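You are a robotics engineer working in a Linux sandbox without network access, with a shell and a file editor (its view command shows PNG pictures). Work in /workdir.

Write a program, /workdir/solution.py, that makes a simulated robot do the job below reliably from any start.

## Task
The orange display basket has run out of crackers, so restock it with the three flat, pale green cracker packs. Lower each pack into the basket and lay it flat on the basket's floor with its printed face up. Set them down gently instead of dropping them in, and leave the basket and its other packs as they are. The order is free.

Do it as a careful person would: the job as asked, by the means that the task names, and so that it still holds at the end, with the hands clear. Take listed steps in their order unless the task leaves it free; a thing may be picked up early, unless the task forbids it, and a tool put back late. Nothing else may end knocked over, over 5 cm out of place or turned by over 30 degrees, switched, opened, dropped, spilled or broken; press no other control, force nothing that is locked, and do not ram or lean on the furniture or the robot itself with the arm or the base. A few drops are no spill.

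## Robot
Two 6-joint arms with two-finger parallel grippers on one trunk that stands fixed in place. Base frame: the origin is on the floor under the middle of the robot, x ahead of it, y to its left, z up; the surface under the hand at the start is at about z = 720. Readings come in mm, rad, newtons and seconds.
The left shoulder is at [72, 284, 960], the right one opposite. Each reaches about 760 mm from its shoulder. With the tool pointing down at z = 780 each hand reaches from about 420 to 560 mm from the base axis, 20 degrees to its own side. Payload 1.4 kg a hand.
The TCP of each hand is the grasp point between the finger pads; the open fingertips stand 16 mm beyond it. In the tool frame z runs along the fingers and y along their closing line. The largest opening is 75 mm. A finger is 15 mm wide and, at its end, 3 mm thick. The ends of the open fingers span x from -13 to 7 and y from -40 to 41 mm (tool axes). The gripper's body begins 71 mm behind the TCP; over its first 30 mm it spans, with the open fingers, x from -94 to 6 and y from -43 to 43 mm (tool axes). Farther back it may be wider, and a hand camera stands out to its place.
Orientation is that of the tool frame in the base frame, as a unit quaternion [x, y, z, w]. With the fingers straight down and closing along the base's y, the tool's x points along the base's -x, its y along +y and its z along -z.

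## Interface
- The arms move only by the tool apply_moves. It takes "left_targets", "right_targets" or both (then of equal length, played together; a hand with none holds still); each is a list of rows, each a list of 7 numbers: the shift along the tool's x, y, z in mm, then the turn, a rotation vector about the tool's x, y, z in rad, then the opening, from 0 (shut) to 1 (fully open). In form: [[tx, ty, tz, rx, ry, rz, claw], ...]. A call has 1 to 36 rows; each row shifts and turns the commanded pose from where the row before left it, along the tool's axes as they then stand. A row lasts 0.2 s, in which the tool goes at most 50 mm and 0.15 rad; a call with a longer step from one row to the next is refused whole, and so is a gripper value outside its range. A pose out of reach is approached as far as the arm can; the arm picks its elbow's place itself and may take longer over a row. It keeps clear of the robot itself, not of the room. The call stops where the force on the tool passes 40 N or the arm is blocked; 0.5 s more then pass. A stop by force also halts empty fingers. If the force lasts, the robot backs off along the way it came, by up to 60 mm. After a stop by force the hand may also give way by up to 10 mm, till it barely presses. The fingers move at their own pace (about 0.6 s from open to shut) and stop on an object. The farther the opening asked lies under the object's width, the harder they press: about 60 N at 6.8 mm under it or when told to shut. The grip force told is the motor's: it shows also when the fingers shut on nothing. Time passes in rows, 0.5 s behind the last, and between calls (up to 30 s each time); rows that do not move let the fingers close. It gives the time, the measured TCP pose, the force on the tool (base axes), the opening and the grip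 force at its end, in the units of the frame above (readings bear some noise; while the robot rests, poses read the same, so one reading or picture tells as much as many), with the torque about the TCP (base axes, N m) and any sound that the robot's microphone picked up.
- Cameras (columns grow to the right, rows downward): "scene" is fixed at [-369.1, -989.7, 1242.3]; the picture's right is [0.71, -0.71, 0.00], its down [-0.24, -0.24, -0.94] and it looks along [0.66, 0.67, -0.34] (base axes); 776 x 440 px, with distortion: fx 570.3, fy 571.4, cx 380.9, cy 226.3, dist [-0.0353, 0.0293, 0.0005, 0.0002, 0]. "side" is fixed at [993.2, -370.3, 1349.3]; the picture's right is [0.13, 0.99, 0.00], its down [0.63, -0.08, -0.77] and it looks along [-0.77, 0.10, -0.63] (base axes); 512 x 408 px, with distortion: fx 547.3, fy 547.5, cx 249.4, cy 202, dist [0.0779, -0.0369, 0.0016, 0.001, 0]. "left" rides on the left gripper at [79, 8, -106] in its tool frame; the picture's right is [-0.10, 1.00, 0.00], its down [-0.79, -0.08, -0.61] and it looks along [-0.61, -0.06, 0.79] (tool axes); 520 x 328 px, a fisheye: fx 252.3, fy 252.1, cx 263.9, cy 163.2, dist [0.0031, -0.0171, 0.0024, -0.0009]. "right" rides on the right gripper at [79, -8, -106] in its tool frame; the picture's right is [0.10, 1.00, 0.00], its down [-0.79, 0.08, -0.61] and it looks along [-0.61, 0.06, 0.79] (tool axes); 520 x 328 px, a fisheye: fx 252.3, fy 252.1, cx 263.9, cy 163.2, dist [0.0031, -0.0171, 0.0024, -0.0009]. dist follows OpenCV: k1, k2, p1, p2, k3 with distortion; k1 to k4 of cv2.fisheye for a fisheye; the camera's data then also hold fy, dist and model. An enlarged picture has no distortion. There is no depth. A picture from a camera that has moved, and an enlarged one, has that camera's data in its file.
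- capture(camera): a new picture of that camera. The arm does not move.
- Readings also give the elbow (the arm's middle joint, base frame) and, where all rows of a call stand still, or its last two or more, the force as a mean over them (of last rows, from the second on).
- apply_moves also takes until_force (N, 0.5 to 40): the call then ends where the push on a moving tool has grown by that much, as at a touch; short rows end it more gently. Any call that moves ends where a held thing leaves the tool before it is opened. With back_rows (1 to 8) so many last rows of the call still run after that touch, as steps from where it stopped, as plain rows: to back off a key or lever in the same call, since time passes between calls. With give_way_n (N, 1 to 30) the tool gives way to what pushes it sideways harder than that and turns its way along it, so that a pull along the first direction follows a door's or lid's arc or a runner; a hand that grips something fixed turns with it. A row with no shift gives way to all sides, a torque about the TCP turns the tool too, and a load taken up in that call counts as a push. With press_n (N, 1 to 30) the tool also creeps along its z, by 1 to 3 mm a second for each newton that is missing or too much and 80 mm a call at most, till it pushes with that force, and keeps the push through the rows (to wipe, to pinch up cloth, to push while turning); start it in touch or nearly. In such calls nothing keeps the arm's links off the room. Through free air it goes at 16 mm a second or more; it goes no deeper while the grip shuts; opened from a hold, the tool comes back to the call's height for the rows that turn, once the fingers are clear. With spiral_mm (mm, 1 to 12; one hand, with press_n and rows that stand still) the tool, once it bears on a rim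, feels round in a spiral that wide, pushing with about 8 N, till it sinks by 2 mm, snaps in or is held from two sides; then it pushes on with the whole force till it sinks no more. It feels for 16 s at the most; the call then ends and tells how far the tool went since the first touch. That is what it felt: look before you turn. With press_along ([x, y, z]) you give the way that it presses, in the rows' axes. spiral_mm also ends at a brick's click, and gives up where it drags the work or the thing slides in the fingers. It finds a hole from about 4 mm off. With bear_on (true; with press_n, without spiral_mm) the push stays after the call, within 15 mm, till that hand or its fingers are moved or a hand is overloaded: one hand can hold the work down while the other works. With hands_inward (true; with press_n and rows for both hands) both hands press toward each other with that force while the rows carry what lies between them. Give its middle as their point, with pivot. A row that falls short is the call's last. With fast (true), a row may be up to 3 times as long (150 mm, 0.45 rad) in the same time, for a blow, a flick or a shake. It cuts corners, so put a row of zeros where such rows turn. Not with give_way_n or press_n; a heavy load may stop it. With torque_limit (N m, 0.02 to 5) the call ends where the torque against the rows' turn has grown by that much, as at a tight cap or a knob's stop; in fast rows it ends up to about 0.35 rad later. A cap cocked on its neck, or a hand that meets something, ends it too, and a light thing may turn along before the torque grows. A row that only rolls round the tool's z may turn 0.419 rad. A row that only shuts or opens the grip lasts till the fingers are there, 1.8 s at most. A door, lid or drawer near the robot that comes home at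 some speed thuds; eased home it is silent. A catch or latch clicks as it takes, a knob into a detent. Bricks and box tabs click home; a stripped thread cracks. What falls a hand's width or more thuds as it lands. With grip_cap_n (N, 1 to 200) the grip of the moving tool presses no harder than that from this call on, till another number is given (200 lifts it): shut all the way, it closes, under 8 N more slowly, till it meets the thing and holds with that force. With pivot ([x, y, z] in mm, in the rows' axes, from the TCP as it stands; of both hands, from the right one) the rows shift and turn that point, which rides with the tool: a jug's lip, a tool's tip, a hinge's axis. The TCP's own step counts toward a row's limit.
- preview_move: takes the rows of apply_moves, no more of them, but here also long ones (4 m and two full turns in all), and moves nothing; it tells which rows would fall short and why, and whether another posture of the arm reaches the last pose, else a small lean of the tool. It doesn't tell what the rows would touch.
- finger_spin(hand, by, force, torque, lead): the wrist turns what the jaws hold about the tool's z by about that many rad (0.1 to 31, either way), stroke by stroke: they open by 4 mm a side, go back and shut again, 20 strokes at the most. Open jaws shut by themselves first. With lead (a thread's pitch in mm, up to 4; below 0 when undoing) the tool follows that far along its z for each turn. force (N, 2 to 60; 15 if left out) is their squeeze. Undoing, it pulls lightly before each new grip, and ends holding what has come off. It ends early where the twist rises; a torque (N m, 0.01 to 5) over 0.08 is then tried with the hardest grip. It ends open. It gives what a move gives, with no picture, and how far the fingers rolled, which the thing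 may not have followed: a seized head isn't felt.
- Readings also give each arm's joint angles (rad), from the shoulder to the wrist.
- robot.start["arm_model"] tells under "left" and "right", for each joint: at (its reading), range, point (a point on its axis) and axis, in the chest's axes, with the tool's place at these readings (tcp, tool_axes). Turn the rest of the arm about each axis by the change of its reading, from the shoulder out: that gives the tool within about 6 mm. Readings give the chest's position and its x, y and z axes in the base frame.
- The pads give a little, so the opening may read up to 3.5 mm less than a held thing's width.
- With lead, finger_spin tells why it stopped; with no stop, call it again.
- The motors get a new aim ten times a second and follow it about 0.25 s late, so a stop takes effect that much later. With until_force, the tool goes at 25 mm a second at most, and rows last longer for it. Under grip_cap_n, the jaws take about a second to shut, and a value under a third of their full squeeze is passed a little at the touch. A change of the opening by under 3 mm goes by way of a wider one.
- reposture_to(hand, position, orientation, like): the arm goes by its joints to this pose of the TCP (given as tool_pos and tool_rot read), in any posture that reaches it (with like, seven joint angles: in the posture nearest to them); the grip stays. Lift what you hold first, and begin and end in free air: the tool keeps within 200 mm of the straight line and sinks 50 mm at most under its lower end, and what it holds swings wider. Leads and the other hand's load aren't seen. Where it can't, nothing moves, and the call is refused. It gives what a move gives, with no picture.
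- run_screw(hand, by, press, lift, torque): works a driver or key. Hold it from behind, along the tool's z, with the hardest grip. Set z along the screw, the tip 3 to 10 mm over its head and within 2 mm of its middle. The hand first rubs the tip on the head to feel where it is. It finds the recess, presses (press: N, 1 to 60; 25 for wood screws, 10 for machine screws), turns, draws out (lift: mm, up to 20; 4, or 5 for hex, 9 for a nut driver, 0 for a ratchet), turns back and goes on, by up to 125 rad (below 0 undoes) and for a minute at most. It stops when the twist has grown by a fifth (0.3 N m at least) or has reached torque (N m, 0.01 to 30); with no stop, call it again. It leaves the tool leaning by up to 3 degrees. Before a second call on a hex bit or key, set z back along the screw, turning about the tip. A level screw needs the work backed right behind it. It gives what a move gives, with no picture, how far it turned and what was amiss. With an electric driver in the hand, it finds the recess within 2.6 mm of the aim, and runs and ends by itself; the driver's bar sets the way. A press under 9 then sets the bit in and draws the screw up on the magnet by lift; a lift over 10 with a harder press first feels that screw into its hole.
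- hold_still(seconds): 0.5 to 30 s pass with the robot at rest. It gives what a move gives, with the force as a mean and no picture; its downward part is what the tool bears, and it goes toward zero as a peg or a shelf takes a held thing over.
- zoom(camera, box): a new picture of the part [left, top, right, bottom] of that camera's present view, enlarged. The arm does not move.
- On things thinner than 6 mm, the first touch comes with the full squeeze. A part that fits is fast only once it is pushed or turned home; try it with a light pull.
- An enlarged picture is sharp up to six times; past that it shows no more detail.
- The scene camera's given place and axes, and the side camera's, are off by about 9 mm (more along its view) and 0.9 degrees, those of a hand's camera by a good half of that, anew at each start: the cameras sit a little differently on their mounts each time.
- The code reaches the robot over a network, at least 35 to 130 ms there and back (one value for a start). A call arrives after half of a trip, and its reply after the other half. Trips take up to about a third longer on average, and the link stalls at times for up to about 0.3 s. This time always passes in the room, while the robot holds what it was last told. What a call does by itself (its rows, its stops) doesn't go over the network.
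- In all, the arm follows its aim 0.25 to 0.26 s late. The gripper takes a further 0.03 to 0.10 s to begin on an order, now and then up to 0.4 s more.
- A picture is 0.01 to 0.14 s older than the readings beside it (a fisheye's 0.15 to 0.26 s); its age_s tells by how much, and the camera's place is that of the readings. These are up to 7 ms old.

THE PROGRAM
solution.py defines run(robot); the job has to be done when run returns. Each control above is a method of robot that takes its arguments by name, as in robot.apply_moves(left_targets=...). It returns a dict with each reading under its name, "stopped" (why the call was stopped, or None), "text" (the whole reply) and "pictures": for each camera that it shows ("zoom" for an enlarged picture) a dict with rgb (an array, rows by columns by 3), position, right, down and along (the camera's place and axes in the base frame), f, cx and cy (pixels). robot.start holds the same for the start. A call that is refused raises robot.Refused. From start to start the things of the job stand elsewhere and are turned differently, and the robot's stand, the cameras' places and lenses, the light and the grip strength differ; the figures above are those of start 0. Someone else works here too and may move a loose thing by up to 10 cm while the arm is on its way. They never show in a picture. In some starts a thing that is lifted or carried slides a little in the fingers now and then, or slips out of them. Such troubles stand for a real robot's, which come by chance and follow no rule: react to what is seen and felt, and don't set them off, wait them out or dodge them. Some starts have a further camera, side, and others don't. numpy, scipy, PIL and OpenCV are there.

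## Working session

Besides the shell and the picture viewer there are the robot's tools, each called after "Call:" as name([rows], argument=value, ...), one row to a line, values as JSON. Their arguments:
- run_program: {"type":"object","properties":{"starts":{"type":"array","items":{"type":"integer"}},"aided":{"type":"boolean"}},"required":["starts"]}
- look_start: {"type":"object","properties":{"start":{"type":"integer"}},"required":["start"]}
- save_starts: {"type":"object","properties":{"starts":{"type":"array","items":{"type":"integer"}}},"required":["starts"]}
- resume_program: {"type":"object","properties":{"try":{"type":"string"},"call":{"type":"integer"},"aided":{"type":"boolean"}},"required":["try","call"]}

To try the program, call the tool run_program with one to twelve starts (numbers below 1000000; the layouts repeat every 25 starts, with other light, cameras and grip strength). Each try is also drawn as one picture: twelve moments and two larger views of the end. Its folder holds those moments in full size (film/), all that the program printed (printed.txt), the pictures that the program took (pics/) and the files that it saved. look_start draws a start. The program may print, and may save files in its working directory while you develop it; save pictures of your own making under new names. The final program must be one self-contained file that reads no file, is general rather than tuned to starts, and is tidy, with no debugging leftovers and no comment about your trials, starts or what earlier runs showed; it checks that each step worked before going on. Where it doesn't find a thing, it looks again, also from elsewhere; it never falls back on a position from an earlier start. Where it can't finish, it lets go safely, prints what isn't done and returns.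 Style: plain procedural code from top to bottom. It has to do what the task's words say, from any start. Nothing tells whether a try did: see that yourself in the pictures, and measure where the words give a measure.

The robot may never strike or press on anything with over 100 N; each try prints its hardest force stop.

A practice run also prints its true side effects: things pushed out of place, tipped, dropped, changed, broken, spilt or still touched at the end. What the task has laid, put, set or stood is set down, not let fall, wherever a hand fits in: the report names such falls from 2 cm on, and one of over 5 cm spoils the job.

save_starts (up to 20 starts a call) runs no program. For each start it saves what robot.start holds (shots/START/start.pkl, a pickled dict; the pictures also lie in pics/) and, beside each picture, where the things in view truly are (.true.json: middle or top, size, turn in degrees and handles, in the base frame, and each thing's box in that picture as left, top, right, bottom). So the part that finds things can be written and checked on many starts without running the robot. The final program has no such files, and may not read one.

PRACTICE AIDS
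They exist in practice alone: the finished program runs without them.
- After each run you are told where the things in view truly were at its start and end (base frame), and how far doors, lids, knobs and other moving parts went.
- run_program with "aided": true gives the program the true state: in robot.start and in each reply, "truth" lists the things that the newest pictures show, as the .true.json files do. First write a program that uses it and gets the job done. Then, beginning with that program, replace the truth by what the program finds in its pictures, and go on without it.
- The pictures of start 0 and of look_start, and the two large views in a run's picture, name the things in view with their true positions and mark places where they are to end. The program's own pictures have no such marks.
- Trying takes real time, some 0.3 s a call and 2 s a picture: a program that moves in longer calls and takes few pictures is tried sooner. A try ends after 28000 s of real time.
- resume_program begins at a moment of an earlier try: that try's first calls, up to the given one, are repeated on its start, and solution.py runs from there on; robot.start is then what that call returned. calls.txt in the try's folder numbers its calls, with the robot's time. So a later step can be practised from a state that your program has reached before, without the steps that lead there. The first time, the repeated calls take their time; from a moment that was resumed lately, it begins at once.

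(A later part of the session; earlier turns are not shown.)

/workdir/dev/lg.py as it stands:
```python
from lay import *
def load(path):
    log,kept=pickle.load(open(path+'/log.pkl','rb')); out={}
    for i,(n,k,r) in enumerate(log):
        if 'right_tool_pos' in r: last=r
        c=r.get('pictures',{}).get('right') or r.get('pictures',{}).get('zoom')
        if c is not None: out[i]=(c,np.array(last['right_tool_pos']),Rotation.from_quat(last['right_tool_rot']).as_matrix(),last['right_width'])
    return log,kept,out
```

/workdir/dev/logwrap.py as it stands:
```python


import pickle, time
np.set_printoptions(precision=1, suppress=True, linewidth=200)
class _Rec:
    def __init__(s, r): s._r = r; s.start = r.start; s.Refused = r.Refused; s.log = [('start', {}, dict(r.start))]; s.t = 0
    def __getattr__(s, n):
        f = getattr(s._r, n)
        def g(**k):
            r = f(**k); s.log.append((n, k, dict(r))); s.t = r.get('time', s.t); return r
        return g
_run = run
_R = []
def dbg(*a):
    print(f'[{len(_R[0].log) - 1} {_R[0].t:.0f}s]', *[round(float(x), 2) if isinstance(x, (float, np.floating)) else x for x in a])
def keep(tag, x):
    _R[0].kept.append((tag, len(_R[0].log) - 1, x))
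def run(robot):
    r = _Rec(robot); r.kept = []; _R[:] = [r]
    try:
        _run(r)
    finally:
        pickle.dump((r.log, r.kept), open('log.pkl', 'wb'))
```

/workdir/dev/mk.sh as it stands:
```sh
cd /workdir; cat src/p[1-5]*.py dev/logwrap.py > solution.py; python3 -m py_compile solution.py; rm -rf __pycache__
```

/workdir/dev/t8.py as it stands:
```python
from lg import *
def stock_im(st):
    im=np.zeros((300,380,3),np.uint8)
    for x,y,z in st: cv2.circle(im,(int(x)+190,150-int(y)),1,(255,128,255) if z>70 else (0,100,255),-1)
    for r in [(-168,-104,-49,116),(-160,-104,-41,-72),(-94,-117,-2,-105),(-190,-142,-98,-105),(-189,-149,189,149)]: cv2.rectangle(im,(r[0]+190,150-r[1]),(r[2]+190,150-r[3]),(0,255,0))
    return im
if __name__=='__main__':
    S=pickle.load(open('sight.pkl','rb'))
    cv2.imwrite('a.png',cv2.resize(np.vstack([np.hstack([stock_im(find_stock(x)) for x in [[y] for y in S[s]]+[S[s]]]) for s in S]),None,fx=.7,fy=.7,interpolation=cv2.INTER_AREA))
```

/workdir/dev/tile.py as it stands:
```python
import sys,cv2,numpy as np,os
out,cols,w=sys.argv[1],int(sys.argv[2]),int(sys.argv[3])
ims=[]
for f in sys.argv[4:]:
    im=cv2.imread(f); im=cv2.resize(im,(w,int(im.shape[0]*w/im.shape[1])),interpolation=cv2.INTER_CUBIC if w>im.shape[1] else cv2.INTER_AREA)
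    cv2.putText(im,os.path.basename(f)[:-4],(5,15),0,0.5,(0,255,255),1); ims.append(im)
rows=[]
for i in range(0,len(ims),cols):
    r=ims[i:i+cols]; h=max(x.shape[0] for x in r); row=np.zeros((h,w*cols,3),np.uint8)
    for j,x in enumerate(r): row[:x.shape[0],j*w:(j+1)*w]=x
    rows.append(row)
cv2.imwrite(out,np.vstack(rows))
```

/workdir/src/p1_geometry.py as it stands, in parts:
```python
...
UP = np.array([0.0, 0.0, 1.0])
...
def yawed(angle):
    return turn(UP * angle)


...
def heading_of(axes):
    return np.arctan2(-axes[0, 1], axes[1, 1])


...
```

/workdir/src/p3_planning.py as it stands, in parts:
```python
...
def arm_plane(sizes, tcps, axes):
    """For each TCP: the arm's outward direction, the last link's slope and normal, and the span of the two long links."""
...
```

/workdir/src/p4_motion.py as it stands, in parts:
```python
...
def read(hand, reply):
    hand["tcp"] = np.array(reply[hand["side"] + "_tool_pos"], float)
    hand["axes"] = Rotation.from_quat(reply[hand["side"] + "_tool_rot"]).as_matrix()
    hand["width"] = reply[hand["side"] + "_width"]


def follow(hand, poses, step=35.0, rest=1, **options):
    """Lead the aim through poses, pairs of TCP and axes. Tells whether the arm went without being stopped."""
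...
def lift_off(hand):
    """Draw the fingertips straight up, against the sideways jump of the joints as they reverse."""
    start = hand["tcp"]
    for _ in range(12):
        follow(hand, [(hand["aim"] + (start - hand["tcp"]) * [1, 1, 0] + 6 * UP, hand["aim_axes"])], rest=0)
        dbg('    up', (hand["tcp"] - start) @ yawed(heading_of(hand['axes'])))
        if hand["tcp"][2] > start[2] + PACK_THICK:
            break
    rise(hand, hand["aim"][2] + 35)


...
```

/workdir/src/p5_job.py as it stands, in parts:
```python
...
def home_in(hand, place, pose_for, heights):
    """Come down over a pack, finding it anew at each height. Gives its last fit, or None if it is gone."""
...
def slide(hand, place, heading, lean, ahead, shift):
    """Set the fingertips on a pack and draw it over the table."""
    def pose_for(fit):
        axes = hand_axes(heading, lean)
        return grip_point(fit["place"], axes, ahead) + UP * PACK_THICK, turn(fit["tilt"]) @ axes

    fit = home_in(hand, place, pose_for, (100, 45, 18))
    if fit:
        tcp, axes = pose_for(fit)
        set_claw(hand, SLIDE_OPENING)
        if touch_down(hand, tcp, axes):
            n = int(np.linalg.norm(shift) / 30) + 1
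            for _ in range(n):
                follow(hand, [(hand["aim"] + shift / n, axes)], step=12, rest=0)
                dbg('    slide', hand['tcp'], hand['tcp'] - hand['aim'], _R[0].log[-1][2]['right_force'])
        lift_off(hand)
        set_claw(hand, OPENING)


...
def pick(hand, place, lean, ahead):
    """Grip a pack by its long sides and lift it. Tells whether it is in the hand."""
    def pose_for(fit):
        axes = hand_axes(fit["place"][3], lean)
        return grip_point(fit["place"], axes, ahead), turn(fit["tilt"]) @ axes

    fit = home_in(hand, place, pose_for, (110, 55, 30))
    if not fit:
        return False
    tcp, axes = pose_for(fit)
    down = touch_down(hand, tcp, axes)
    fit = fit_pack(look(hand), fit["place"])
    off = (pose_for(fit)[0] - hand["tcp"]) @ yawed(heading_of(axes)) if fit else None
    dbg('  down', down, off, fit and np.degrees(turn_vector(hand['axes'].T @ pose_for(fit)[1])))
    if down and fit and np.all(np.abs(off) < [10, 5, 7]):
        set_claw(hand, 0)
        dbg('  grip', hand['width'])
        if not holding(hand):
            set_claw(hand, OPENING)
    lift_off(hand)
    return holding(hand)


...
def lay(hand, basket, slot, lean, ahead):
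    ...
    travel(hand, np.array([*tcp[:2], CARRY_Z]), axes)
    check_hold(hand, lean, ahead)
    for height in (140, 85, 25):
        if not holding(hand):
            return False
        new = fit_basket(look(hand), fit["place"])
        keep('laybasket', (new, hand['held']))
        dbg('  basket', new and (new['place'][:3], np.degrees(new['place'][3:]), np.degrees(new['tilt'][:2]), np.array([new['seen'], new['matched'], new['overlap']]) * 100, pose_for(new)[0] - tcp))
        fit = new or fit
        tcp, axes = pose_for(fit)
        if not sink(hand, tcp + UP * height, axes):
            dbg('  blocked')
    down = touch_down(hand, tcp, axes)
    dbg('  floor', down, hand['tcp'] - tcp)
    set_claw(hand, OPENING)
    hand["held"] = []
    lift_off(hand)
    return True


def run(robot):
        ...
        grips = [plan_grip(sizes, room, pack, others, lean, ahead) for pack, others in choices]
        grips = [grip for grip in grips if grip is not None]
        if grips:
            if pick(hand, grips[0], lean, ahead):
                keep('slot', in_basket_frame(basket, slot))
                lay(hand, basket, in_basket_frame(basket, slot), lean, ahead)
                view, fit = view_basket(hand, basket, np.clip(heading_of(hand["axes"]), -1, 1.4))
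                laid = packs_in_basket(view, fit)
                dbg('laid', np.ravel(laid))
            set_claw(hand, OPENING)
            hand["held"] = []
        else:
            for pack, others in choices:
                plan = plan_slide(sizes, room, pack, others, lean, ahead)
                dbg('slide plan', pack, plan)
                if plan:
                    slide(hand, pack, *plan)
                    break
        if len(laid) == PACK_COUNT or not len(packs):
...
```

View /workdir/dev/a.png

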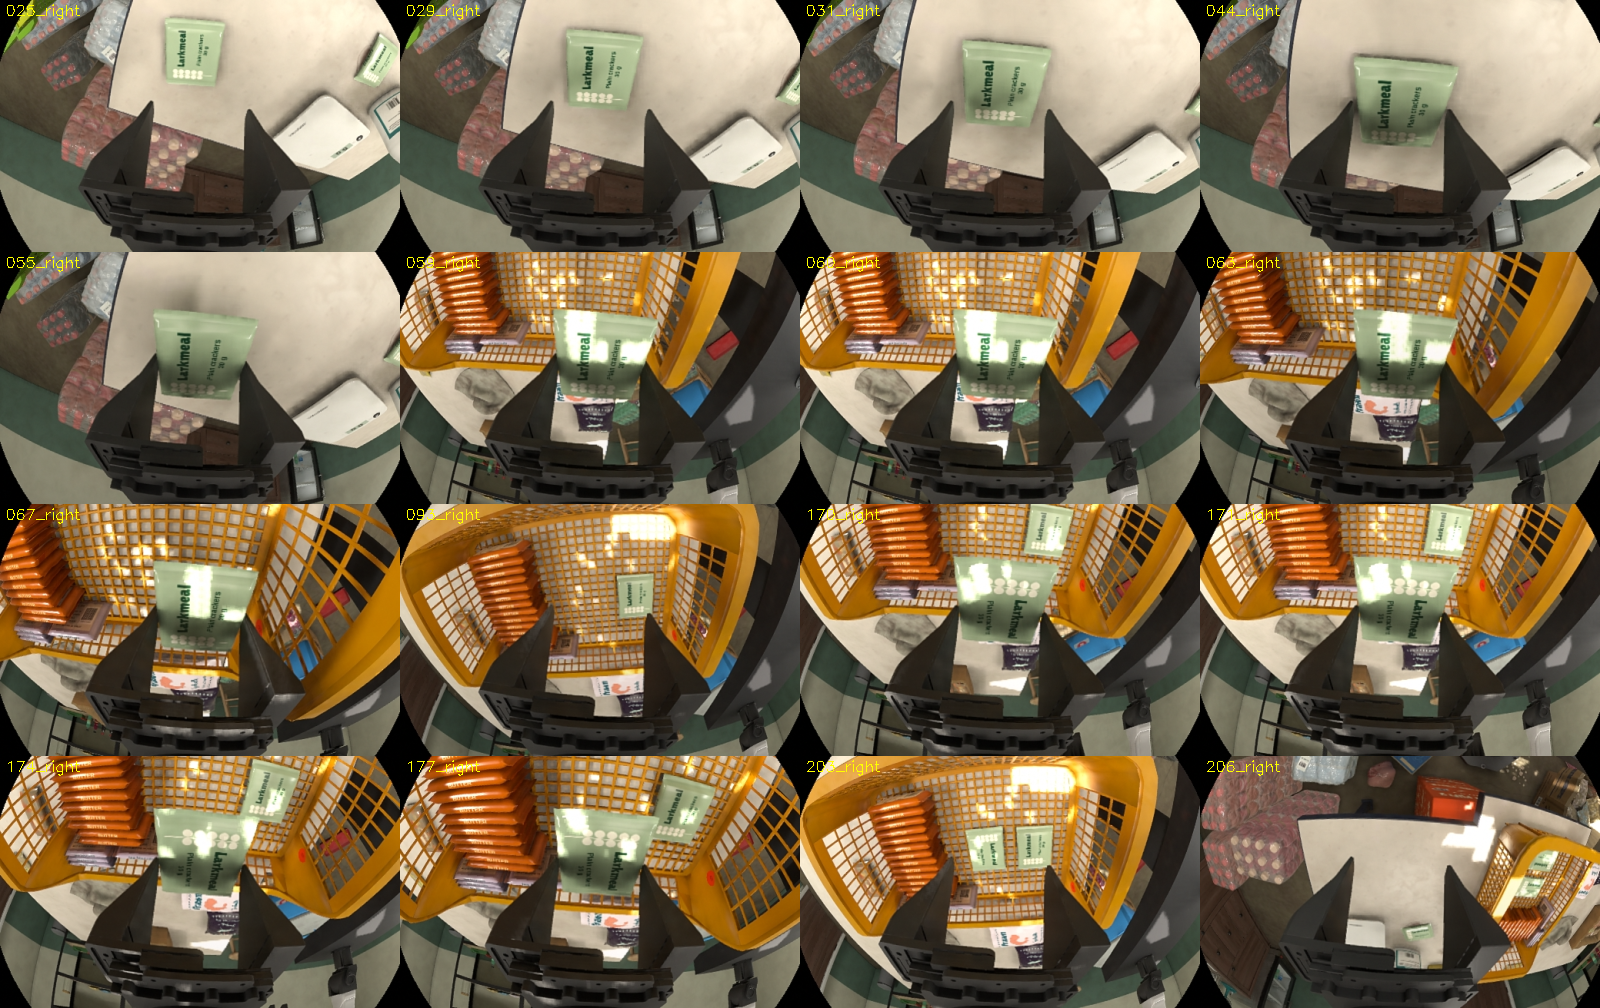

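```bash
cd /workdir && python3 - <<'E'
s=open('src/p5_job.py').read()
s=s.replace('home_in(hand, place, pose_for, (100, 45, 18))','home_in(hand, place, pose_for, np.geomspace(np.interp(lean, [0.3, 0.75], [100, 40]), 18, 3))')
s=s.replace('home_in(hand, place, pose_for, (110, 55, 30))','home_in(hand, place, pose_for, np.geomspace(np.interp(lean, [0.3, 0.75], [110, 50]), 29, 3))')
s=s.replace('        fit = new or fit\n','        fit = (height == 140 and new) or fit\n')
s=s.replace("    dbg('  floor', down, hand['tcp'] - tcp)\n","    dbg('  floor', down, hand['tcp'] - tcp)\n    keep('floor', (hand['tcp'], hand['axes'], tcp, basket, slot, lean, ahead, fit))\n")
s=s.replace("                dbg('laid', np.ravel(laid))\n","                dbg('laid', np.ravel(laid))\n                keep('laid', (laid, fit))\n")
open('src/p5_job.py','w').write(s)
s=open('src/p4_motion.py').read()
s=s.replace('''    start = hand["tcp"]
    for _ in range(12):
        follow(hand, [(hand["aim"] + (start - hand["tcp"]) * [1, 1, 0] + 6 * UP, hand["aim_axes"])], rest=0)
''','''    start, axes = hand["tcp"], hand["aim_axes"]
    outward = arm_plane(hand["sizes"], start, axes)[0]
    unloaded = np.array([*hand["aim"][:2], start[2] - 3])
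    follow(hand, [(unloaded, axes), (unloaded + 6 * outward + 10 * UP, axes)], step=6, rest=0)
    dbg('    up', (hand["tcp"] - start) @ yawed(heading_of(hand['axes'])))
    for _ in range(6):
        follow(hand, [(hand["aim"] + (start - hand["tcp"]) * [0.7, 0.7, 0] + 7 * UP, axes)], rest=0)
''')
open('src/p4_motion.py','w').write(s)
s=open('dev/logwrap.py').read()
s=s.replace('''    print(f'[{len(_R[0].log) - 1} {_R[0].t:.0f}s]', *[round(float(x), 2) if isinstance(x, (float, np.floating)) else x for x in a])''','''    import re
    t = ' '.join(str(round(float(x), 2) if isinstance(x, (float, np.floating)) else x) for x in a)
    t = re.sub(r'(?<=\\S) +', ' ', re.sub(r'array|np.float64|[(),]', '', t)).replace('[ ', '[')
    open('dbg.txt', 'a').write(f'[{len(_R[0].log) - 1} {_R[0].t:.0f}s] {t}\\n')
_print = print
def print(*a):
    _print(*a); dbg('PRINT', *a)''')
s=s.replace("s.t = r.get('time', s.t); return r","s.t = r.get('time', s.t)\n            for l in r['text'].splitlines():\n                if any(w in l for w in ('sound', 'heard', 'thud', 'out of reach', 'microphone')): dbg('TEXT', l)\n            return r")
open('dev/logwrap.py','w').write(s)
E
sh dev/mk.sh
```

```text
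(no output)
```

Call:
run_program(starts=[14,21,0,11], aided=true)

```text
start 14: the program ran to its end; ended at 294 s after 230 calls; force stops 0; side effects: cracker was dropped, not set down; picture: runs/008_start14/film.png
truly, at the start (base frame, mm): cracker pack middle [455.0, -516.0, 725.0], turned 111.0 degrees; orange display basket top [535.0, -78.0, 726.0], turned 177.0 degrees; cracker pack middle [440.0, -369.0, 725.0], turned 30.0 degrees; cracker pack middle [708.0, -364.0, 725.0], turned 108.0 degrees; display basket middle [535.0, -84.0, 802.0], turned 177.0 degrees; crisp bag middle [455.0, 209.0, 741.0], turned -89.0 degrees; tea biscuit pack middle [589.0, 31.0, 759.0], turned 177.0 degrees; sandwich biscuit pack middle [637.0, -2.0, 753.0], turned 176.0 degrees; sandwich biscuit pack middle [644.0, -65.0, 753.0], turned 176.0 degrees; sandwich biscuit pack middle [643.0, -80.0, 753.0], turned 176.0 degrees; sandwich biscuit pack middle [642.0, 13.0, 753.0], turned 176.0 degrees; sandwich biscuit pack middle [647.0, -34.0, 753.0], turned 176.0 degrees; sandwich biscuit pack middle [649.0, -49.0, 753.0], turned 176.0 degrees; sandwich biscuit pack middle [650.0, -18.0, 753.0], turned 176.0 degrees; sandwich biscuit pack middle [646.0, -96.0, 753.0], turned 176.0 degrees; sandwich biscuit pack middle [643.0, -127.0, 753.0], turned 176.0 degrees
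truly, at the end (base frame, mm): cracker pack middle [431.0, -157.0, 731.0], turned -99.0 degrees; orange display basket top [535.0, -78.0, 726.0], turned 178.0 degrees; cracker pack middle [416.0, -46.0, 731.0], turned 87.0 degrees; cracker pack middle [711.0, -365.0, 725.0], turned 108.0 degrees; spray bottle middle [825.0, -395.0, 855.0], turned 70.0 degrees; sandwich biscuit pack middle [639.0, -189.0, 753.0], turned 176.0 degrees; spray bottle trigger middle [812.0, -429.0, 945.0], turned to -0.0 degrees (shut 0.0, open 20.0); sandwich biscuit pack middle [637.0, -174.0, 753.0], turned 176.0 degrees; kitchen scale tare button middle [846.0, -495.0, 739.0], slid to -0.0 (shut 0.0, open 2.0); sandwich biscuit pack middle [640.0, -158.0, 753.0], turned 176.0 degrees; kitchen scale middle [760.0, -550.0, 729.0], turned 90.0 degrees; sandwich biscuit pack middle [642.0, -143.0, 753.0], turned 176.0 degrees; sandwich biscuit pack middle [643.0, -127.0, 753.0], turned 176.0 degrees; sandwich biscuit pack middle [646.0, -112.0, 753.0], turned 176.0 degrees; sandwich biscuit pack middle [646.0, -96.0, 753.0], turned 176.0 degrees; sponge middle [950.0, -250.0, 736.0]
truly, parts that move: basket lid turns from 0 (shut) to 180 (open) degrees: 180 at the start, 180 to 180 on the way, 180 at the end; spray bottle trigger turns from 0 (shut) to 20 (open) degrees: -0 at the start, -0 to -0 on the way, -0 at the end; kitchen scale tare button slides from 0 (shut) to 2 (open) mm: -0 at the start, -0 to -0 on the way, -0 at the end
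The arm didn't get to its aim: stopped in row 17 (right hand): the held thing left the tool; the commanded pose is now the measured one

start 21: the program ran to its end; ended at 310 s after 275 calls; force stops 0; side effects: none; picture: runs/008_start21/film.png
truly, at the start (base frame, mm): cracker pack middle [453.0, -512.0, 725.0], turned 101.0 degrees; orange display basket top [529.0, -111.0, 726.0], turned 6.0 degrees; cracker pack middle [602.0, -383.0, 725.0], turned -144.0 degrees; cracker pack middle [622.0, -496.0, 725.0], turned -170.0 degrees; sandwich biscuit pack middle [409.0, -17.0, 753.0], turned 5.0 degrees; sandwich biscuit pack middle [413.0, -32.0, 753.0], turned 5.0 degrees; sandwich biscuit pack middle [413.0, -48.0, 753.0], turned 5.0 degrees; sandwich biscuit pack middle [413.0, -64.0, 753.0], turned 5.0 degrees; sandwich biscuit pack middle [415.0, -79.0, 753.0], turned 5.0 degrees; sandwich biscuit pack middle [414.0, -95.0, 753.0], turned 5.0 degrees; sandwich biscuit pack middle [416.0, -110.0, 753.0], turned 5.0 degrees; sandwich biscuit pack middle [422.0, -126.0, 753.0], turned 5.0 degrees; sandwich biscuit pack middle [423.0, -141.0, 753.0], turned 5.0 degrees; sandwich biscuit pack middle [421.0, -157.0, 753.0], turned 5.0 degrees; sandwich biscuit pack middle [425.0, -172.0, 753.0], turned 5.0 degrees; tea biscuit pack middle [400.0, -262.0, 759.0], turned 6.0 degrees
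truly, at the end (base frame, mm): cracker pack middle [595.0, -195.0, 731.0], turned -173.0 degrees; orange display basket top [529.0, -111.0, 726.0], turned 6.0 degrees; cracker pack middle [552.0, -36.0, 731.0], turned -174.0 degrees; cracker pack middle [588.0, -118.0, 731.0], turned -174.0 degrees; display basket middle [528.0, -105.0, 802.0], turned 6.0 degrees; sandwich biscuit pack middle [422.0, -126.0, 753.0], turned 5.0 degrees; sandwich biscuit pack middle [423.0, -141.0, 753.0], turned 5.0 degrees; sandwich biscuit pack middle [416.0, -110.0, 753.0], turned 5.0 degrees; sandwich biscuit pack middle [421.0, -157.0, 753.0], turned 5.0 degrees; sandwich biscuit pack middle [414.0, -95.0, 753.0], turned 5.0 degrees; sandwich biscuit pack middle [425.0, -172.0, 753.0], turned 5.0 degrees; sandwich biscuit pack middle [415.0, -79.0, 753.0], turned 5.0 degrees; sandwich biscuit pack middle [425.0, -188.0, 753.0], turned 5.0 degrees; sandwich biscuit pack middle [413.0, -64.0, 753.0], turned 5.0 degrees; sandwich biscuit pack middle [440.0, -202.0, 753.0], turned 5.0 degrees; sandwich biscuit pack middle [413.0, -48.0, 753.0], turned 5.0 degrees
truly, parts that move: spray bottle trigger turns from 0 (shut) to 20 (open) degrees: -0 at the start, -0 to -0 on the way, -0 at the end; kitchen scale tare button slides from 0 (shut) to 2 (open) mm: -0 at the start, -0 to -0 on the way, -0 at the end
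The arm didn't get to its aim: stopped in row 1 (right hand): the held thing left the tool; the commanded pose is now the measured one

start 0: the program crashed; ended at 24 s after 15 calls; force stops 0; side effects: none; picture: runs/008_start0/film.png
truly, at the start (base frame, mm): cracker pack middle [351.0, -384.0, 725.0], turned -97.0 degrees; orange display basket top [449.0, -70.0, 726.0], turned -90.0 degrees; cracker pack middle [446.0, -463.0, 725.0], turned 93.0 degrees; cracker pack middle [558.0, -369.0, 725.0], turned 169.0 degrees; tea biscuit pack middle [338.0, -22.0, 759.0], turned -90.0 degrees; sandwich biscuit pack middle [353.0, 33.0, 753.0], turned -92.0 degrees; tea biscuit pack middle [313.0, 74.0, 759.0], turned -90.0 degrees; sandwich biscuit pack middle [369.0, 28.0, 753.0], turned -91.0 degrees; tea biscuit pack middle [325.0, 74.0, 759.0], turned -90.0 degrees; tea biscuit pack middle [337.0, 74.0, 759.0], turned -90.0 degrees; sandwich biscuit pack middle [384.0, 42.0, 753.0], turned -92.0 degrees; sandwich biscuit pack middle [400.0, 40.0, 753.0], turned -91.0 degrees; sandwich biscuit pack middle [415.0, 42.0, 753.0], turned -91.0 degrees; sandwich biscuit pack middle [431.0, 38.0, 753.0], turned -91.0 degrees; display basket middle [455.0, -70.0, 802.0], turned -90.0 degrees; sandwich biscuit pack middle [447.0, 38.0, 753.0], turned -91.0 degrees
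truly, at the end (base frame, mm): cracker pack middle [351.0, -384.0, 725.0], turned -97.0 degrees; orange display basket top [449.0, -70.0, 726.0], turned -90.0 degrees; cracker pack middle [446.0, -463.0, 725.0], turned 93.0 degrees; cracker pack middle [558.0, -369.0, 725.0], turned 169.0 degrees; display basket middle [455.0, -70.0, 802.0], turned -90.0 degrees; tea biscuit pack middle [338.0, -22.0, 759.0], turned -90.0 degrees; sandwich biscuit pack middle [447.0, 38.0, 753.0], turned -91.0 degrees; sandwich biscuit pack middle [431.0, 38.0, 753.0], turned -91.0 degrees; sandwich biscuit pack middle [462.0, 42.0, 753.0], turned -91.0 degrees; sandwich biscuit pack middle [415.0, 42.0, 753.0], turned -91.0 degrees; sandwich biscuit pack middle [369.0, 28.0, 753.0], turned -91.0 degrees; sandwich biscuit pack middle [400.0, 40.0, 753.0], turned -91.0 degrees; sandwich biscuit pack middle [478.0, 42.0, 753.0], turned -91.0 degrees; sandwich biscuit pack middle [493.0, 39.0, 753.0], turned -92.0 degrees; sandwich biscuit pack middle [384.0, 42.0, 753.0], turned -92.0 degrees; sandwich biscuit pack middle [509.0, 40.0, 753.0], turned -92.0 degrees
truly, parts that move: spray bottle trigger turns from 0 (shut) to 20 (open) degrees: -0 at the start, -0 to -0 on the way, -0 at the end
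Traceback (most recent call last):
  File "solution.py", line 1012, in run
    _run(r)
    ~~~~^^^
  File "solution.py", line 957, in run
    lean, ahead = slot[4:6]
                  ~~~~^^^^^
TypeError: 'NoneType' object is not subscriptable

start 11: the program ran to its end; ended at 218 s after 132 calls; force stops 0; side effects: none; picture: runs/008_start11/film.png
truly, at the start (base frame, mm): cracker pack middle [449.0, -371.0, 725.0], turned -159.0 degrees; orange display basket top [549.0, -70.0, 726.0], turned -90.0 degrees; cracker pack middle [560.0, -390.0, 725.0], turned -90.0 degrees; cracker pack middle [659.0, -377.0, 725.0], turned -114.0 degrees; tea biscuit pack middle [438.0, -21.0, 759.0], turned -90.0 degrees; tea biscuit pack middle [413.0, 74.0, 759.0], turned -90.0 degrees; tea biscuit pack middle [425.0, 74.0, 759.0], turned -90.0 degrees; tea biscuit pack middle [437.0, 74.0, 759.0], turned -90.0 degrees; sandwich biscuit pack middle [453.0, 33.0, 753.0], turned -92.0 degrees; sandwich biscuit pack middle [469.0, 28.0, 753.0], turned -91.0 degrees; sandwich biscuit pack middle [484.0, 42.0, 753.0], turned -92.0 degrees; sandwich biscuit pack middle [500.0, 40.0, 753.0], turned -91.0 degrees; sandwich biscuit pack middle [515.0, 42.0, 753.0], turned -91.0 degrees; sandwich biscuit pack middle [531.0, 38.0, 753.0], turned -91.0 degrees; sandwich biscuit pack middle [547.0, 38.0, 753.0], turned -91.0 degrees; display basket middle [555.0, -70.0, 802.0], turned -90.0 degrees
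truly, at the end (base frame, mm): cracker pack middle [449.0, -371.0, 725.0], turned -159.0 degrees; orange display basket top [559.0, -88.0, 726.0], turned -87.0 degrees; cracker pack middle [560.0, -390.0, 725.0], turned -90.0 degrees; cracker pack middle [659.0, -377.0, 725.0], turned -114.0 degrees; spray bottle trigger middle [862.0, -429.0, 945.0], turned to -0.0 degrees (shut 0.0, open 20.0); spray bottle middle [875.0, -395.0, 855.0], turned 70.0 degrees; kitchen scale middle [810.0, -550.0, 729.0], turned 90.0 degrees; crisp bag middle [467.0, 358.0, 741.0], turned 3.0 degrees; display basket middle [564.0, -88.0, 802.0], turned -87.0 degrees; crisp bag middle [505.0, 209.0, 741.0], turned -89.0 degrees; kitchen scale tare button middle [896.0, -495.0, 739.0], slid to -0.0 (shut 0.0, open 2.0); tea biscuit pack middle [414.0, 47.0, 759.0], turned -87.0 degrees; tea biscuit pack middle [426.0, 50.0, 759.0], turned -87.0 degrees; tea biscuit pack middle [438.0, 51.0, 759.0], turned -87.0 degrees; tea biscuit pack middle [444.0, -41.0, 759.0], turned -87.0 degrees; sandwich biscuit pack middle [456.0, 12.0, 753.0], turned -88.0 degrees
truly, parts that move: basket lid turns from 0 (shut) to 180 (open) degrees: 180 at the start, 180 to 180 on the way, 180 at the end; spray bottle trigger turns from 0 (shut) to 20 (open) degrees: -0 at the start, -0 to -0 on the way, -0 at the end; kitchen scale tare button slides from 0 (shut) to 2 (open) mm: -0 at the start, -0 to -0 on the way, -0 at the end
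```

```bash
cd /workdir && for s in 14 21 11; do echo == $s; grep -v ' td \| up ' runs/008_start$s/dbg.txt | cut -c1-150 | awk -v s=$s '(s==14&&NR>22&&NR<58)||(s==21&&!/home/)||(s==11&&NR<16)'; done
```

```text
== 14
[75 94s]   home 42.43 [443.6 -373.9 722. ] [32.9] [1.5 -0.3] 1.0 [-1.7 -2.6 -41.4]
[77 96s]   home 18.0 [442.7 -373.3 721. ] [33.4] [1.8 -1.1] 0.94 [1.1 0.7 -17.4]
[87 107s]     slide [439.2 -380.4 748.5] [8.4 4.2 16.8] [-3.8 2.3 8.5]
[88 108s]     slide [442.9 -395.8 748.8] [12.1 3.8 17.1] [-3.3 3.1 8.2]
[93 114s] slot [117.5 -30.4 6. 4.7] [414.6 -46.3 726. 7.9 0.2 0. 16.4]
[96 119s] packs [439.7 -391. 720. 0.6 716. -349.6 720. 1.9]
[101 125s]   home 110.0 [441. -388.9 720.1] [32.5] [-0.4 -3. ] 1.0 [1.5 1.7 -110.7]
[104 127s]   home 56.48 [442.9 -389.8 719.7] [32.6] [0.2 -2.6] 0.97 [0.6 -1.6 -58.7]
[106 128s]   home 29.0 [443.6 -391.2 719.5] [32.6] [1.1 -2.3] 0.94 [-0.1 -2.7 -27.5]
[118 137s]   down True [-0. -0.5 -2.1] [-2.1 1.7 0. ]
[119 139s]   grip 67.0
[124 144s]   hold 67.0 [0.4 -0.3 -2. ] [-0.2] [1.5 1.3] 0.66
[127 150s]   hold 67.0 [1.3 1.6 -2.8] [-0.1] [-0.6 1.5] 0.63
[128 150s]   basket [533.4 -68.5 718.1] [179.8] [1.5 -0.9] [29.8 16. 66.2] [1.3 8.7 -1.9]
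[131 152s]   basket [534.1 -69.4 719.4] [180.3] [1.4 -0.5] [26.3 14.1 63.7] [0.5 -1.9 1.4]
[134 155s]   basket [536.8 -75.2 720.7] [182.1] [1.5 0. ] [25.4 15.4 48.2] [2.5 -11.5 2.6]
[145 164s]   floor True [0.6 0.6 2.6]
[153 174s] laid [128.2 -37.2 -1.8 -1.6 102.9 75.2 -1.2 -1.7]
[154 176s] slot [37.1 -36.5 6. 4.7] [495. -39.6 726. 7.9 0.3 0. 25.5]
[156 180s] packs [716.5 -348.9 720. 1.9]
[156 180s] slide plan [716.5 -348.9 720. 1.9] -0.07444114161804793 0.75 0 [-165. -90. 0.]
[162 190s]   home 40.0 None
[162 190s] slot [37.1 -36.5 6. 4.7] [495. -39.6 726. 7.9 0.3 0. 25.5]
[165 196s] packs [716.1 -348.5 720. 1.9]
[165 196s] slide plan [716.1 -348.5 720. 1.9] -0.07400578659114133 0.75 0 [-165. -90. 0.]
[171 206s]   home 40.0 None
[171 206s] slot [37.1 -36.5 6. 4.7] [495. -39.6 726. 7.9 0.3 0. 25.5]
[174 213s] packs [716.5 -349.7 720. 1.9]
[174 213s] slide plan [716.5 -349.7 720. 1.9] -0.0757446275091101 0.75 0 [-165. -90. 0.]
[180 222s]   home 40.0 None
[180 222s] slot [37.1 -36.5 6. 4.7] [495. -39.6 726. 7.9 0.3 0. 25.5]
[183 229s] packs [716.4 -349.8 720. 1.9]
[183 229s] slide plan [716.4 -349.8 720. 1.9] -0.07588416089161974 0.75 0 [-165. -90. 0.]
[189 238s]   home 40.0 [717.7 -363.1 722.7] [109.5] [-2.5 -0.3] 0.96 [1.6 -14.2 -37.7]
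[191 239s]   home 26.83 [717.5 -366.4 722.9] [109.] [-2.8 -0.3] 0.95 [0.5 -8.8 -25.7]
== 21
[8 8s] cal [100. 105.9 118.2] [-4.3 0.4 6. ]
[14 21s] slot [62. -85. 6. 0.] [594. -191.3 726. 0.1 0.3 0. 11.3]
[16 25s] packs [453.7 -505.5 720. 1.7 605.3 -391. 720. 0.6 618.5 -496.6 720. 0.1]
[37 45s]   down True [0.9 1.3 -1.8] [-1. -0.4 0.5]
[38 47s]   grip 66.6
[43 51s]   hold 66.5 [1.4 1.6 -6.4] [0.4] [1.3 0.8] 0.72
[46 58s]   hold 66.5 [2.5 -0.5 -8.2] [-0.8] [-0.1 1.3] 0.76
[47 58s]   basket [523.4 -114.8 718.8] [5.] [1.7 -0.1] [25.9 20.2 76.3] [-1.5 -2.8 -1.2]
[50 60s]   basket [524.7 -116.7 716.9] [4.7] [2. -0.7] [25.1 16.6 72.9] [0.8 -2.2 -1.9]
[53 63s]   basket [524.4 -126.3 705.5] [5.4] [5.1 1.1] [22. 13.7 62.6] [1.6 -11. -13.3]
[62 71s]   floor True [2.6 1. 5.5]
[71 83s] laid [59.5 -102.8 -3.5 -0. ]
[72 84s] slot [22.5 77.9 6. 0. ] [541. -32.3 726. 0.1 0.2 -20. 19.8]
[74 88s] packs [605.7 -389.8 720. 0.6 618.5 -495.8 720. 0.2]
[74 88s] slide plan [605.7 -389.8 720. 0.6] -0.163028425136575 0.3 0 [-45. -15. 0.]
[92 108s]     slide [594.4 -386.8 746.9] [18.8 1.3 14.1] [9.4 -0.5 1.5]
[93 110s]     slide [573.3 -395.8 746.8] [20.2 -0.2 14. ] [7.1 0.0 2.3]
[97 115s] slot [22.5 77.9 6. 0. ] [541. -32.3 726. 0.1 0.2 -20. 19.8]
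[100 120s] packs [563.8 -400.6 720. 0.6 619.7 -497.7 720. 0.1]
[121 139s]   down True [-1.4 -0.7 -3.5] [-0. -0.9 0.2]
[122 141s]   grip 67.1
[124 143s] PRINT The arm didn't get to its aim: stopped in row 1 right hand: the held thing left the tool; the commanded pose is now the measured one
[126 148s] slot [22.5 77.9 6. 0. ] [541. -32.3 726. 0.1 0.2 -20. 19.8]
[129 153s] packs [565.5 -398.7 720. 0.5 620.2 -498.1 720. 0.1]
[150 172s]   down True [0.9 0.7 -3.5] [-0.8 -0. -0.4]
[151 173s]   grip 67.0
[156 178s]   hold 66.7 [2. -0.8 -2.6] [0.4] [1.5 5.3] 0.74
[159 184s]   hold 66.7 [4. -0.6 -3.1] [-0.1] [0.8 6.1] 0.74
[160 184s]   basket [538.2 -118.9 720.8] [5.2] [2.9 1.6] [39.6 27.6 75. ] [12.6 -7.1 0.8]
[163 187s]   basket [540.6 -118.9 719.7] [4.9] [3. 2.] [32.1 22.2 70.8] [2.9 0. -1.1]
[166 190s]   basket [530.4 -118.2 718.8] [7.6] [3.1 0.2] [24.1 14.4 58.4] [-10.9 0.2 -2. ]
[179 201s]   floor True [2. 1.1 0.7]
[186 211s] laid [40.7 78.6 -3.6 -0. 60.1 -104.2 -3.4 0. ]
[187 212s] slot [56.4 -14.2 6. 0. ] [582.4 -121.2 726. 0.1 0.2 -20. 35.9]
[189 216s] packs [620.1 -497.1 720. 0.2]
[189 216s] slide plan [620.1 -497.1 720. 0.2] -0.338420639823738 0.45 0 [-75. 15. 0.]
[208 238s]     slide [610. -493.2 746.9] [21.4 -7.6 18.1] [11.3 -3.6 0.4]
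[209 239s]     slide [585.4 -486.6 746.5] [21.8 -6. 17.7] [8.2 -2.3 2.4]
[210 240s]     slide [561.7 -482.2 746.2] [23.1 -6.6 17.4] [6.2 -1.0 1.5]
[214 246s] slot [56.4 -14.2 6. 0. ] [582.4 -121.2 726. 0.1 0.2 -20. 35.9]
[217 252s] packs [546.2 -478.4 720. 0.2]
[238 270s]   down True [-0.4 -1. -2.8] [0.2 -0.1 -0.2]
[239 272s]   grip 67.0
[245 278s]   hold 67.0 [0.1 -0.2 -2.9] [-0.3] [-0.2 -0.4] 0.72
[248 284s]   hold 67.0 [3.8 -0. -4.2] [-0.] [0.6 5.3] 0.72
[249 284s]   basket [532.1 -111. 720.4] [5.4] [0.7 1.1] [41. 32. 74.4] [7.1 1.1 0.4]
[252 286s]   basket [553.3 -129. 714.2] [5.] [5.8 2. ] [36. 27.9 67.3] [21.1 -18.1 -6.1]
[255 289s]   basket [533.1 -116.4 714.3] [5.7] [2.7 0.6] [28.7 20.1 52.6] [1.1 -5.2 -6. ]
[267 300s]   floor True [1.7 0.4 -0.8]
[274 309s] laid [72.8 -13.9 -8.3 -0. 41.6 80.1 -3. -0. 61.3 -101.9 -2.4 0. ]
== 11
[14 16s] cal [100. 105. 117.3] [-4.5 2.1 4.6]
[20 30s] slot [30.9 -36.5 6. 1.6] [512.1 -96.2 726. 6.3 0.1 0. 13.7]
[22 35s] packs [450.3 -390.1 720. 0.3 571.7 -398.4 720. 1.6 670.1 -388.1 720. 1.1]
[27 43s]   home 110.0 [568. -388.2 723.5] [89.6] [0.2 -3.1] 1.0 [6.4 -13.8 -100.5]
[29 45s]   home 56.48 [566.2 -388.6 722.4] [89.7] [0.7 -3.5] 1.0 [1.2 5.5 -64.4]
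[31 46s]   home 29.0 [563.9 -388.2 722.5] [89.5] [0.6 -4.2] 0.94 [-1.1 -3.5 -20.5]
[35 49s]   down False [-1. 2.9 -21.4] [0.4 -0.2 0.1]
[41 56s] slot [30.9 -36.5 6. 1.6] [512.1 -96.2 726. 6.3 0.1 0. 13.7]
[44 63s] packs [454. -389. 720. 0.3 575.5 -401.7 720. 1.6 672.9 -388.9 720. 1.1]
[49 71s]   home 110.0 [567.7 -387.9 723. ] [89.6] [0.1 -3.3] 0.99 [10.1 -15.1 -97.4]
[51 74s] slot [30.9 -36.5 6. 1.6] [512.1 -96.2 726. 6.3 0.1 0. 13.7]
[54 81s] packs [455.6 -388. 720. 0.3 573.2 -401.5 720. 1.6 671.6 -389.1 720. 1.1]
[59 89s]   home 110.0 [567. -388.2 723.4] [89.6] [0. -3.4] 0.99 [9.3 -16.4 -97.4]
[61 92s] slot [30.9 -36.5 6. 1.6] [512.1 -96.2 726. 6.3 0.1 0. 13.7]
[64 99s] packs [452.7 -388.4 720. 0.3 573.8 -398.9 720. 1.6 671.7 -388.3 720. 1.2]
```

```bash
cd /workdir/dev && cat > t9.py <<'E'
from t8 import *
def held_trace(path,a,b):
    log,kept,P=load(path)
    for i in range(a,b):
        n,k,r=log[i]
        if 'right_tool_pos' not in r: continue
        p=np.array(r['right_tool_pos']); R=Rotation.from_quat(r['right_tool_rot']).as_matrix()
        C=[t for t in r['truth'] if t['name']=='cracker pack']
        c=min(C,key=lambda t:np.linalg.norm(p-t['centre']))
        print(i,r['time'],len(k['right_targets']),p,(c['centre']-p)@R,c['centre'],c['tilt'],r['right_width'],r['right_grasp_force'],r['right_force'])
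if __name__=='__main__':
    held_trace('../runs/008_start14',35,50); print(); held_trace('../runs/008_start21',119,126); print(); held_trace('../runs/008_start21',36,47)
    log,kept,P=load('../runs/008_start0'); cv2.imwrite('s0.png',stock_im([x for t,i,x in kept if t=='stock'][0]))
E
python3 t9.py; grep -v ' td ' ../runs/008_start14/dbg.txt | sed -n 7,22p;  grep -v ' td ' ../runs/008_start14/dbg.txt | awk -F'[[ ]' '$2>190 && $2<215'; python3 tile.py a.png 3 520 s0.png $(ls ../runs/008_start0/pics/*right.png | tail -3) $(ls ../runs/008_start14/pics/*right.png | tail -1) $(ls ../runs/008_start11/pics/*right.png | sed -n 12p)
```

```text
36 52.7 3 [ 410.3 -565.1  818.3] [20.4  2.7 91.1] [415.0, -565.0, 725.0] 0 75.1 0.1 [-0.1, -0.8, 1.4]
37 53.9 3 [ 411.6 -565.7  795.7] [16.4  2.1 68.8] [415.0, -565.0, 725.0] 0 75.1 0.0 [1.2, -1.3, 2.5]
39 55.2 3 [ 410.3 -565.   765.9] [ 8.2  3.5 40.2] [415.0, -565.0, 725.0] 0 75.1 0.1 [0.8, -0.8, 1.1]
41 56.1 1 [ 409.2 -564.7  760. ] [ 5.8  4.6 34.7] [415.0, -565.0, 725.0] 0 75.1 0.1 [-2.2, 2.4, 2.7]
42 56.8 1 [ 409.2 -563.8  755.8] [ 3.9  4.3 30.8] [415.0, -565.0, 725.0] 0 75.1 0.1 [-2.9, 2.6, 1.1]
43 57.6 1 [ 409.1 -564.8  751.8] [ 3.7  4.9 26.7] [415.0, -565.0, 725.0] 0 75.1 0.0 [-1.3, 1.4, 1.3]
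44 58.4 1 [ 411.  -565.3  747.9] [ 4.   3.5 22.6] [415.0, -565.0, 725.0] 0 75.1 0.2 [-4.4, 2.6, 1.8]
45 59.2 1 [ 411.5 -566.7  745.5] [ 4.9  3.6 20. ] [415.0, -565.0, 725.0] 0 75.1 0.1 [-2.3, 1.9, 2.6]
46 59.9 1 [ 413.2 -565.7  742.8] [ 4.2  1.7 17.3] [415.0, -565.0, 725.0] 0 75.1 0.0 [-2.5, 0.6, 3.3]
47 60.7 1 [ 413.9 -567.8  740.6] [ 5.8  1.9 14.7] [415.0, -565.0, 725.0] 0 75.1 0.1 [-1.0, -0.5, 2.5]
48 61.5 1 [ 413.4 -567.3  738.8] [ 4.8  2.2 13.1] [415.0, -565.0, 725.0] 0 75.1 0.0 [1.2, -0.5, 2.8]
49 62.2 1 [ 413.3 -567.3  738.7] [ 4.8  2.2 13. ] [415.0, -565.0, 725.0] 0 75.1 0.0 [3.2, -2.1, 4.9]

119 138.1 1 [ 544.3 -408.   736.5] [-17.7   1.6  15.2] [560.0, -395.0, 725.0] 0 74.8 0.1 [1.5, -0.2, 3.7]
120 138.9 1 [ 544.3 -407.8  736.3] [-17.6   1.5  15. ] [560.0, -395.0, 725.0] 0 74.9 0.0 [1.8, 0.0, 4.9]
122 140.9 2 [ 546.5 -408.8  736.1] [-17.6   1.8  14. ] [562.0, -396.0, 726.0] 0 67.1 14.6 [-5.6, 1.1, 4.4]
123 142.3 4 [ 549.4 -409.   746.2] [-15.1   0.6  24.7] [565.0, -397.0, 725.0] 0 64.4 2.0 [3.1, -1.1, 1.3]
124 143.4 1 [ 548.8 -409.3  748. ] [-15.4   4.2  26.6] [563.0, -394.0, 725.0] 0 48.4 0.0 [2.4, 0.3, -1.7]
125 146.0 5 [ 546.8 -409.4  778. ] [-11.5   2.   56.3] [563.0, -394.0, 725.0] 0 8.2 0.0 [11.6, -2.6, -2.4]

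36 45.0 1 [ 452.6 -509.4  736. ] [ 0.9 -0.  11.3] [453.0, -512.0, 725.0] 0 74.6 0.0 [-7.6, 4.0, 7.7]
38 46.8 2 [ 454.8 -509.7  736.1] [ 1.2 -0.2 11.3] [455.0, -512.0, 725.0] 0 66.6 13.2 [-1.9, 0.2, 6.8]
39 48.2 4 [ 461.6 -513.1  743.6] [ 2.9 -0.  15.4] [462.0, -515.0, 728.0] 1 66.5 13.6 [-6.5, 3.2, 1.1]
40 49.0 1 [ 457.  -510.4  743.1] [ 2.4 -0.4 16.1] [457.0, -513.0, 727.0] 2 66.5 12.9 [6.0, -2.4, -2.4]
41 49.8 1 [ 456.7 -510.9  751.7] [ 3.1 -0.1 16.5] [457.0, -513.0, 735.0] 1 66.5 13.7 [2.2, -1.5, -2.3]
42 51.4 5 [ 451.7 -508.   782.8] [ 3.   0.1 16.6] [452.0, -510.0, 766.0] 2 66.5 13.5 [0.1, -0.8, -2.9]
44 54.0 9 [ 455.  -509.6  926.1] [ 1.7 -1.4 16.3] [454.0, -513.0, 910.0] 2 66.5 13.1 [0.2, 0.2, -3.3]
45 57.6 14 [ 558.4 -198.4  936.2] [ 0.1 -0.9 15.9] [563.0, -199.0, 921.0] 2 66.5 13.1 [5.3, 0.8, 1.7]
[27 38s] slot [117.5 -30.4 6. 4.7] [414.6 -46.3 726. 7.9 0.2 0. 16.4]
[30 44s] packs [424.6 -555.7 720. 2. 438.4 -365.9 720. 0.6 715.4 -345.2 720. 1.9]
[35 52s]   home 110.0 [412.8 -570.1 720.7] [-65.] [-1.4 -1.6] 1.0 [7.4 -16.4 -109.1]
[38 54s]   home 56.48 [412.8 -569.6 720. ] [-65.] [-1.7 -1.5] 1.0 [-1.1 -0.5 -59.2]
[40 55s]   home 29.0 [413.6 -570.2 720.2] [-64.9] [-2. -1.6] 0.99 [1. 0.7 -29.2]
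[52 64s]   down True [-1.5 -1.1 -2.1] [0.7 1. 0.1]
[53 66s]   grip 66.8
[54 67s]     up [-4.3 -1.4 4.2]
[55 68s]     up [-1.7 -0.5 9.3]
[56 69s]     up [-3.2 -1.5 11.4]
[58 70s]   hold 66.8 [-1.3 -0.8 -2.2] [-0.4] [0.4 2. ] 0.68
[60 77s] TEXT heard: thud
[60 77s] PRINT The arm didn't get to its aim: stopped in row 17 right hand: the held thing left the tool; the commanded pose is now the measured one
[61 77s]   hold 55.4 None
[64 80s] laid [95.6 85.1 -1.1 -1.7]
[65 82s] slot [117.5 -30.4 6. 4.7] [414.6 -46.3 726. 7.9 0.2 0. 16.4]
[191 239s]   home 26.83 [717.5 -366.4 722.9] [109.] [-2.8 -0.3] 0.95 [0.5 -8.8 -25.7]
[193 240s]   home 18.0 [717.2 -366. 723.2] [109.1] [-2.6 -0.3] 0.97 [0.4 2.4 -16.4]
[201 250s]     slide [693.1 -377.4 751.3] [15.4 -0.8 21. ] [9.5 -1.2 -0.5]
[202 251s]     slide [664.7 -389.9 744.8] [10.6 -0.4 14.5] [4.8 -0.6 -0.2]
[203 252s]     slide [642.4 -400. 740.5] [11.9 2.3 10.2] [8.8 0.0 -2.0]
[204 253s]     slide [618.9 -413.6 740.2] [11.9 1.6 9.9] [2.5 1.4 -0.6]
[205 255s]     slide [596. -427.1 740.3] [12.6 1. 10. ] [7.6 0.3 -2.1]
[206 256s]     slide [572.8 -440.3 740.5] [13. 0.6 10.2] [5.9 0.6 -1.4]
[207 257s]     slide [549.4 -453.5 740.4] [13.2 0.3 10.1] [7.5 -1.8 -3.1]
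[208 258s]     up [-12. 0.6 0.7]
[209 259s]     up [-2.9 -1.7 9.3]
[210 260s]     up [-1.4 -1.1 15.1]
[212 263s] slot [37.1 -36.5 6. 4.7] [495. -39.6 726. 7.9 0.3 0. 25.5]
```

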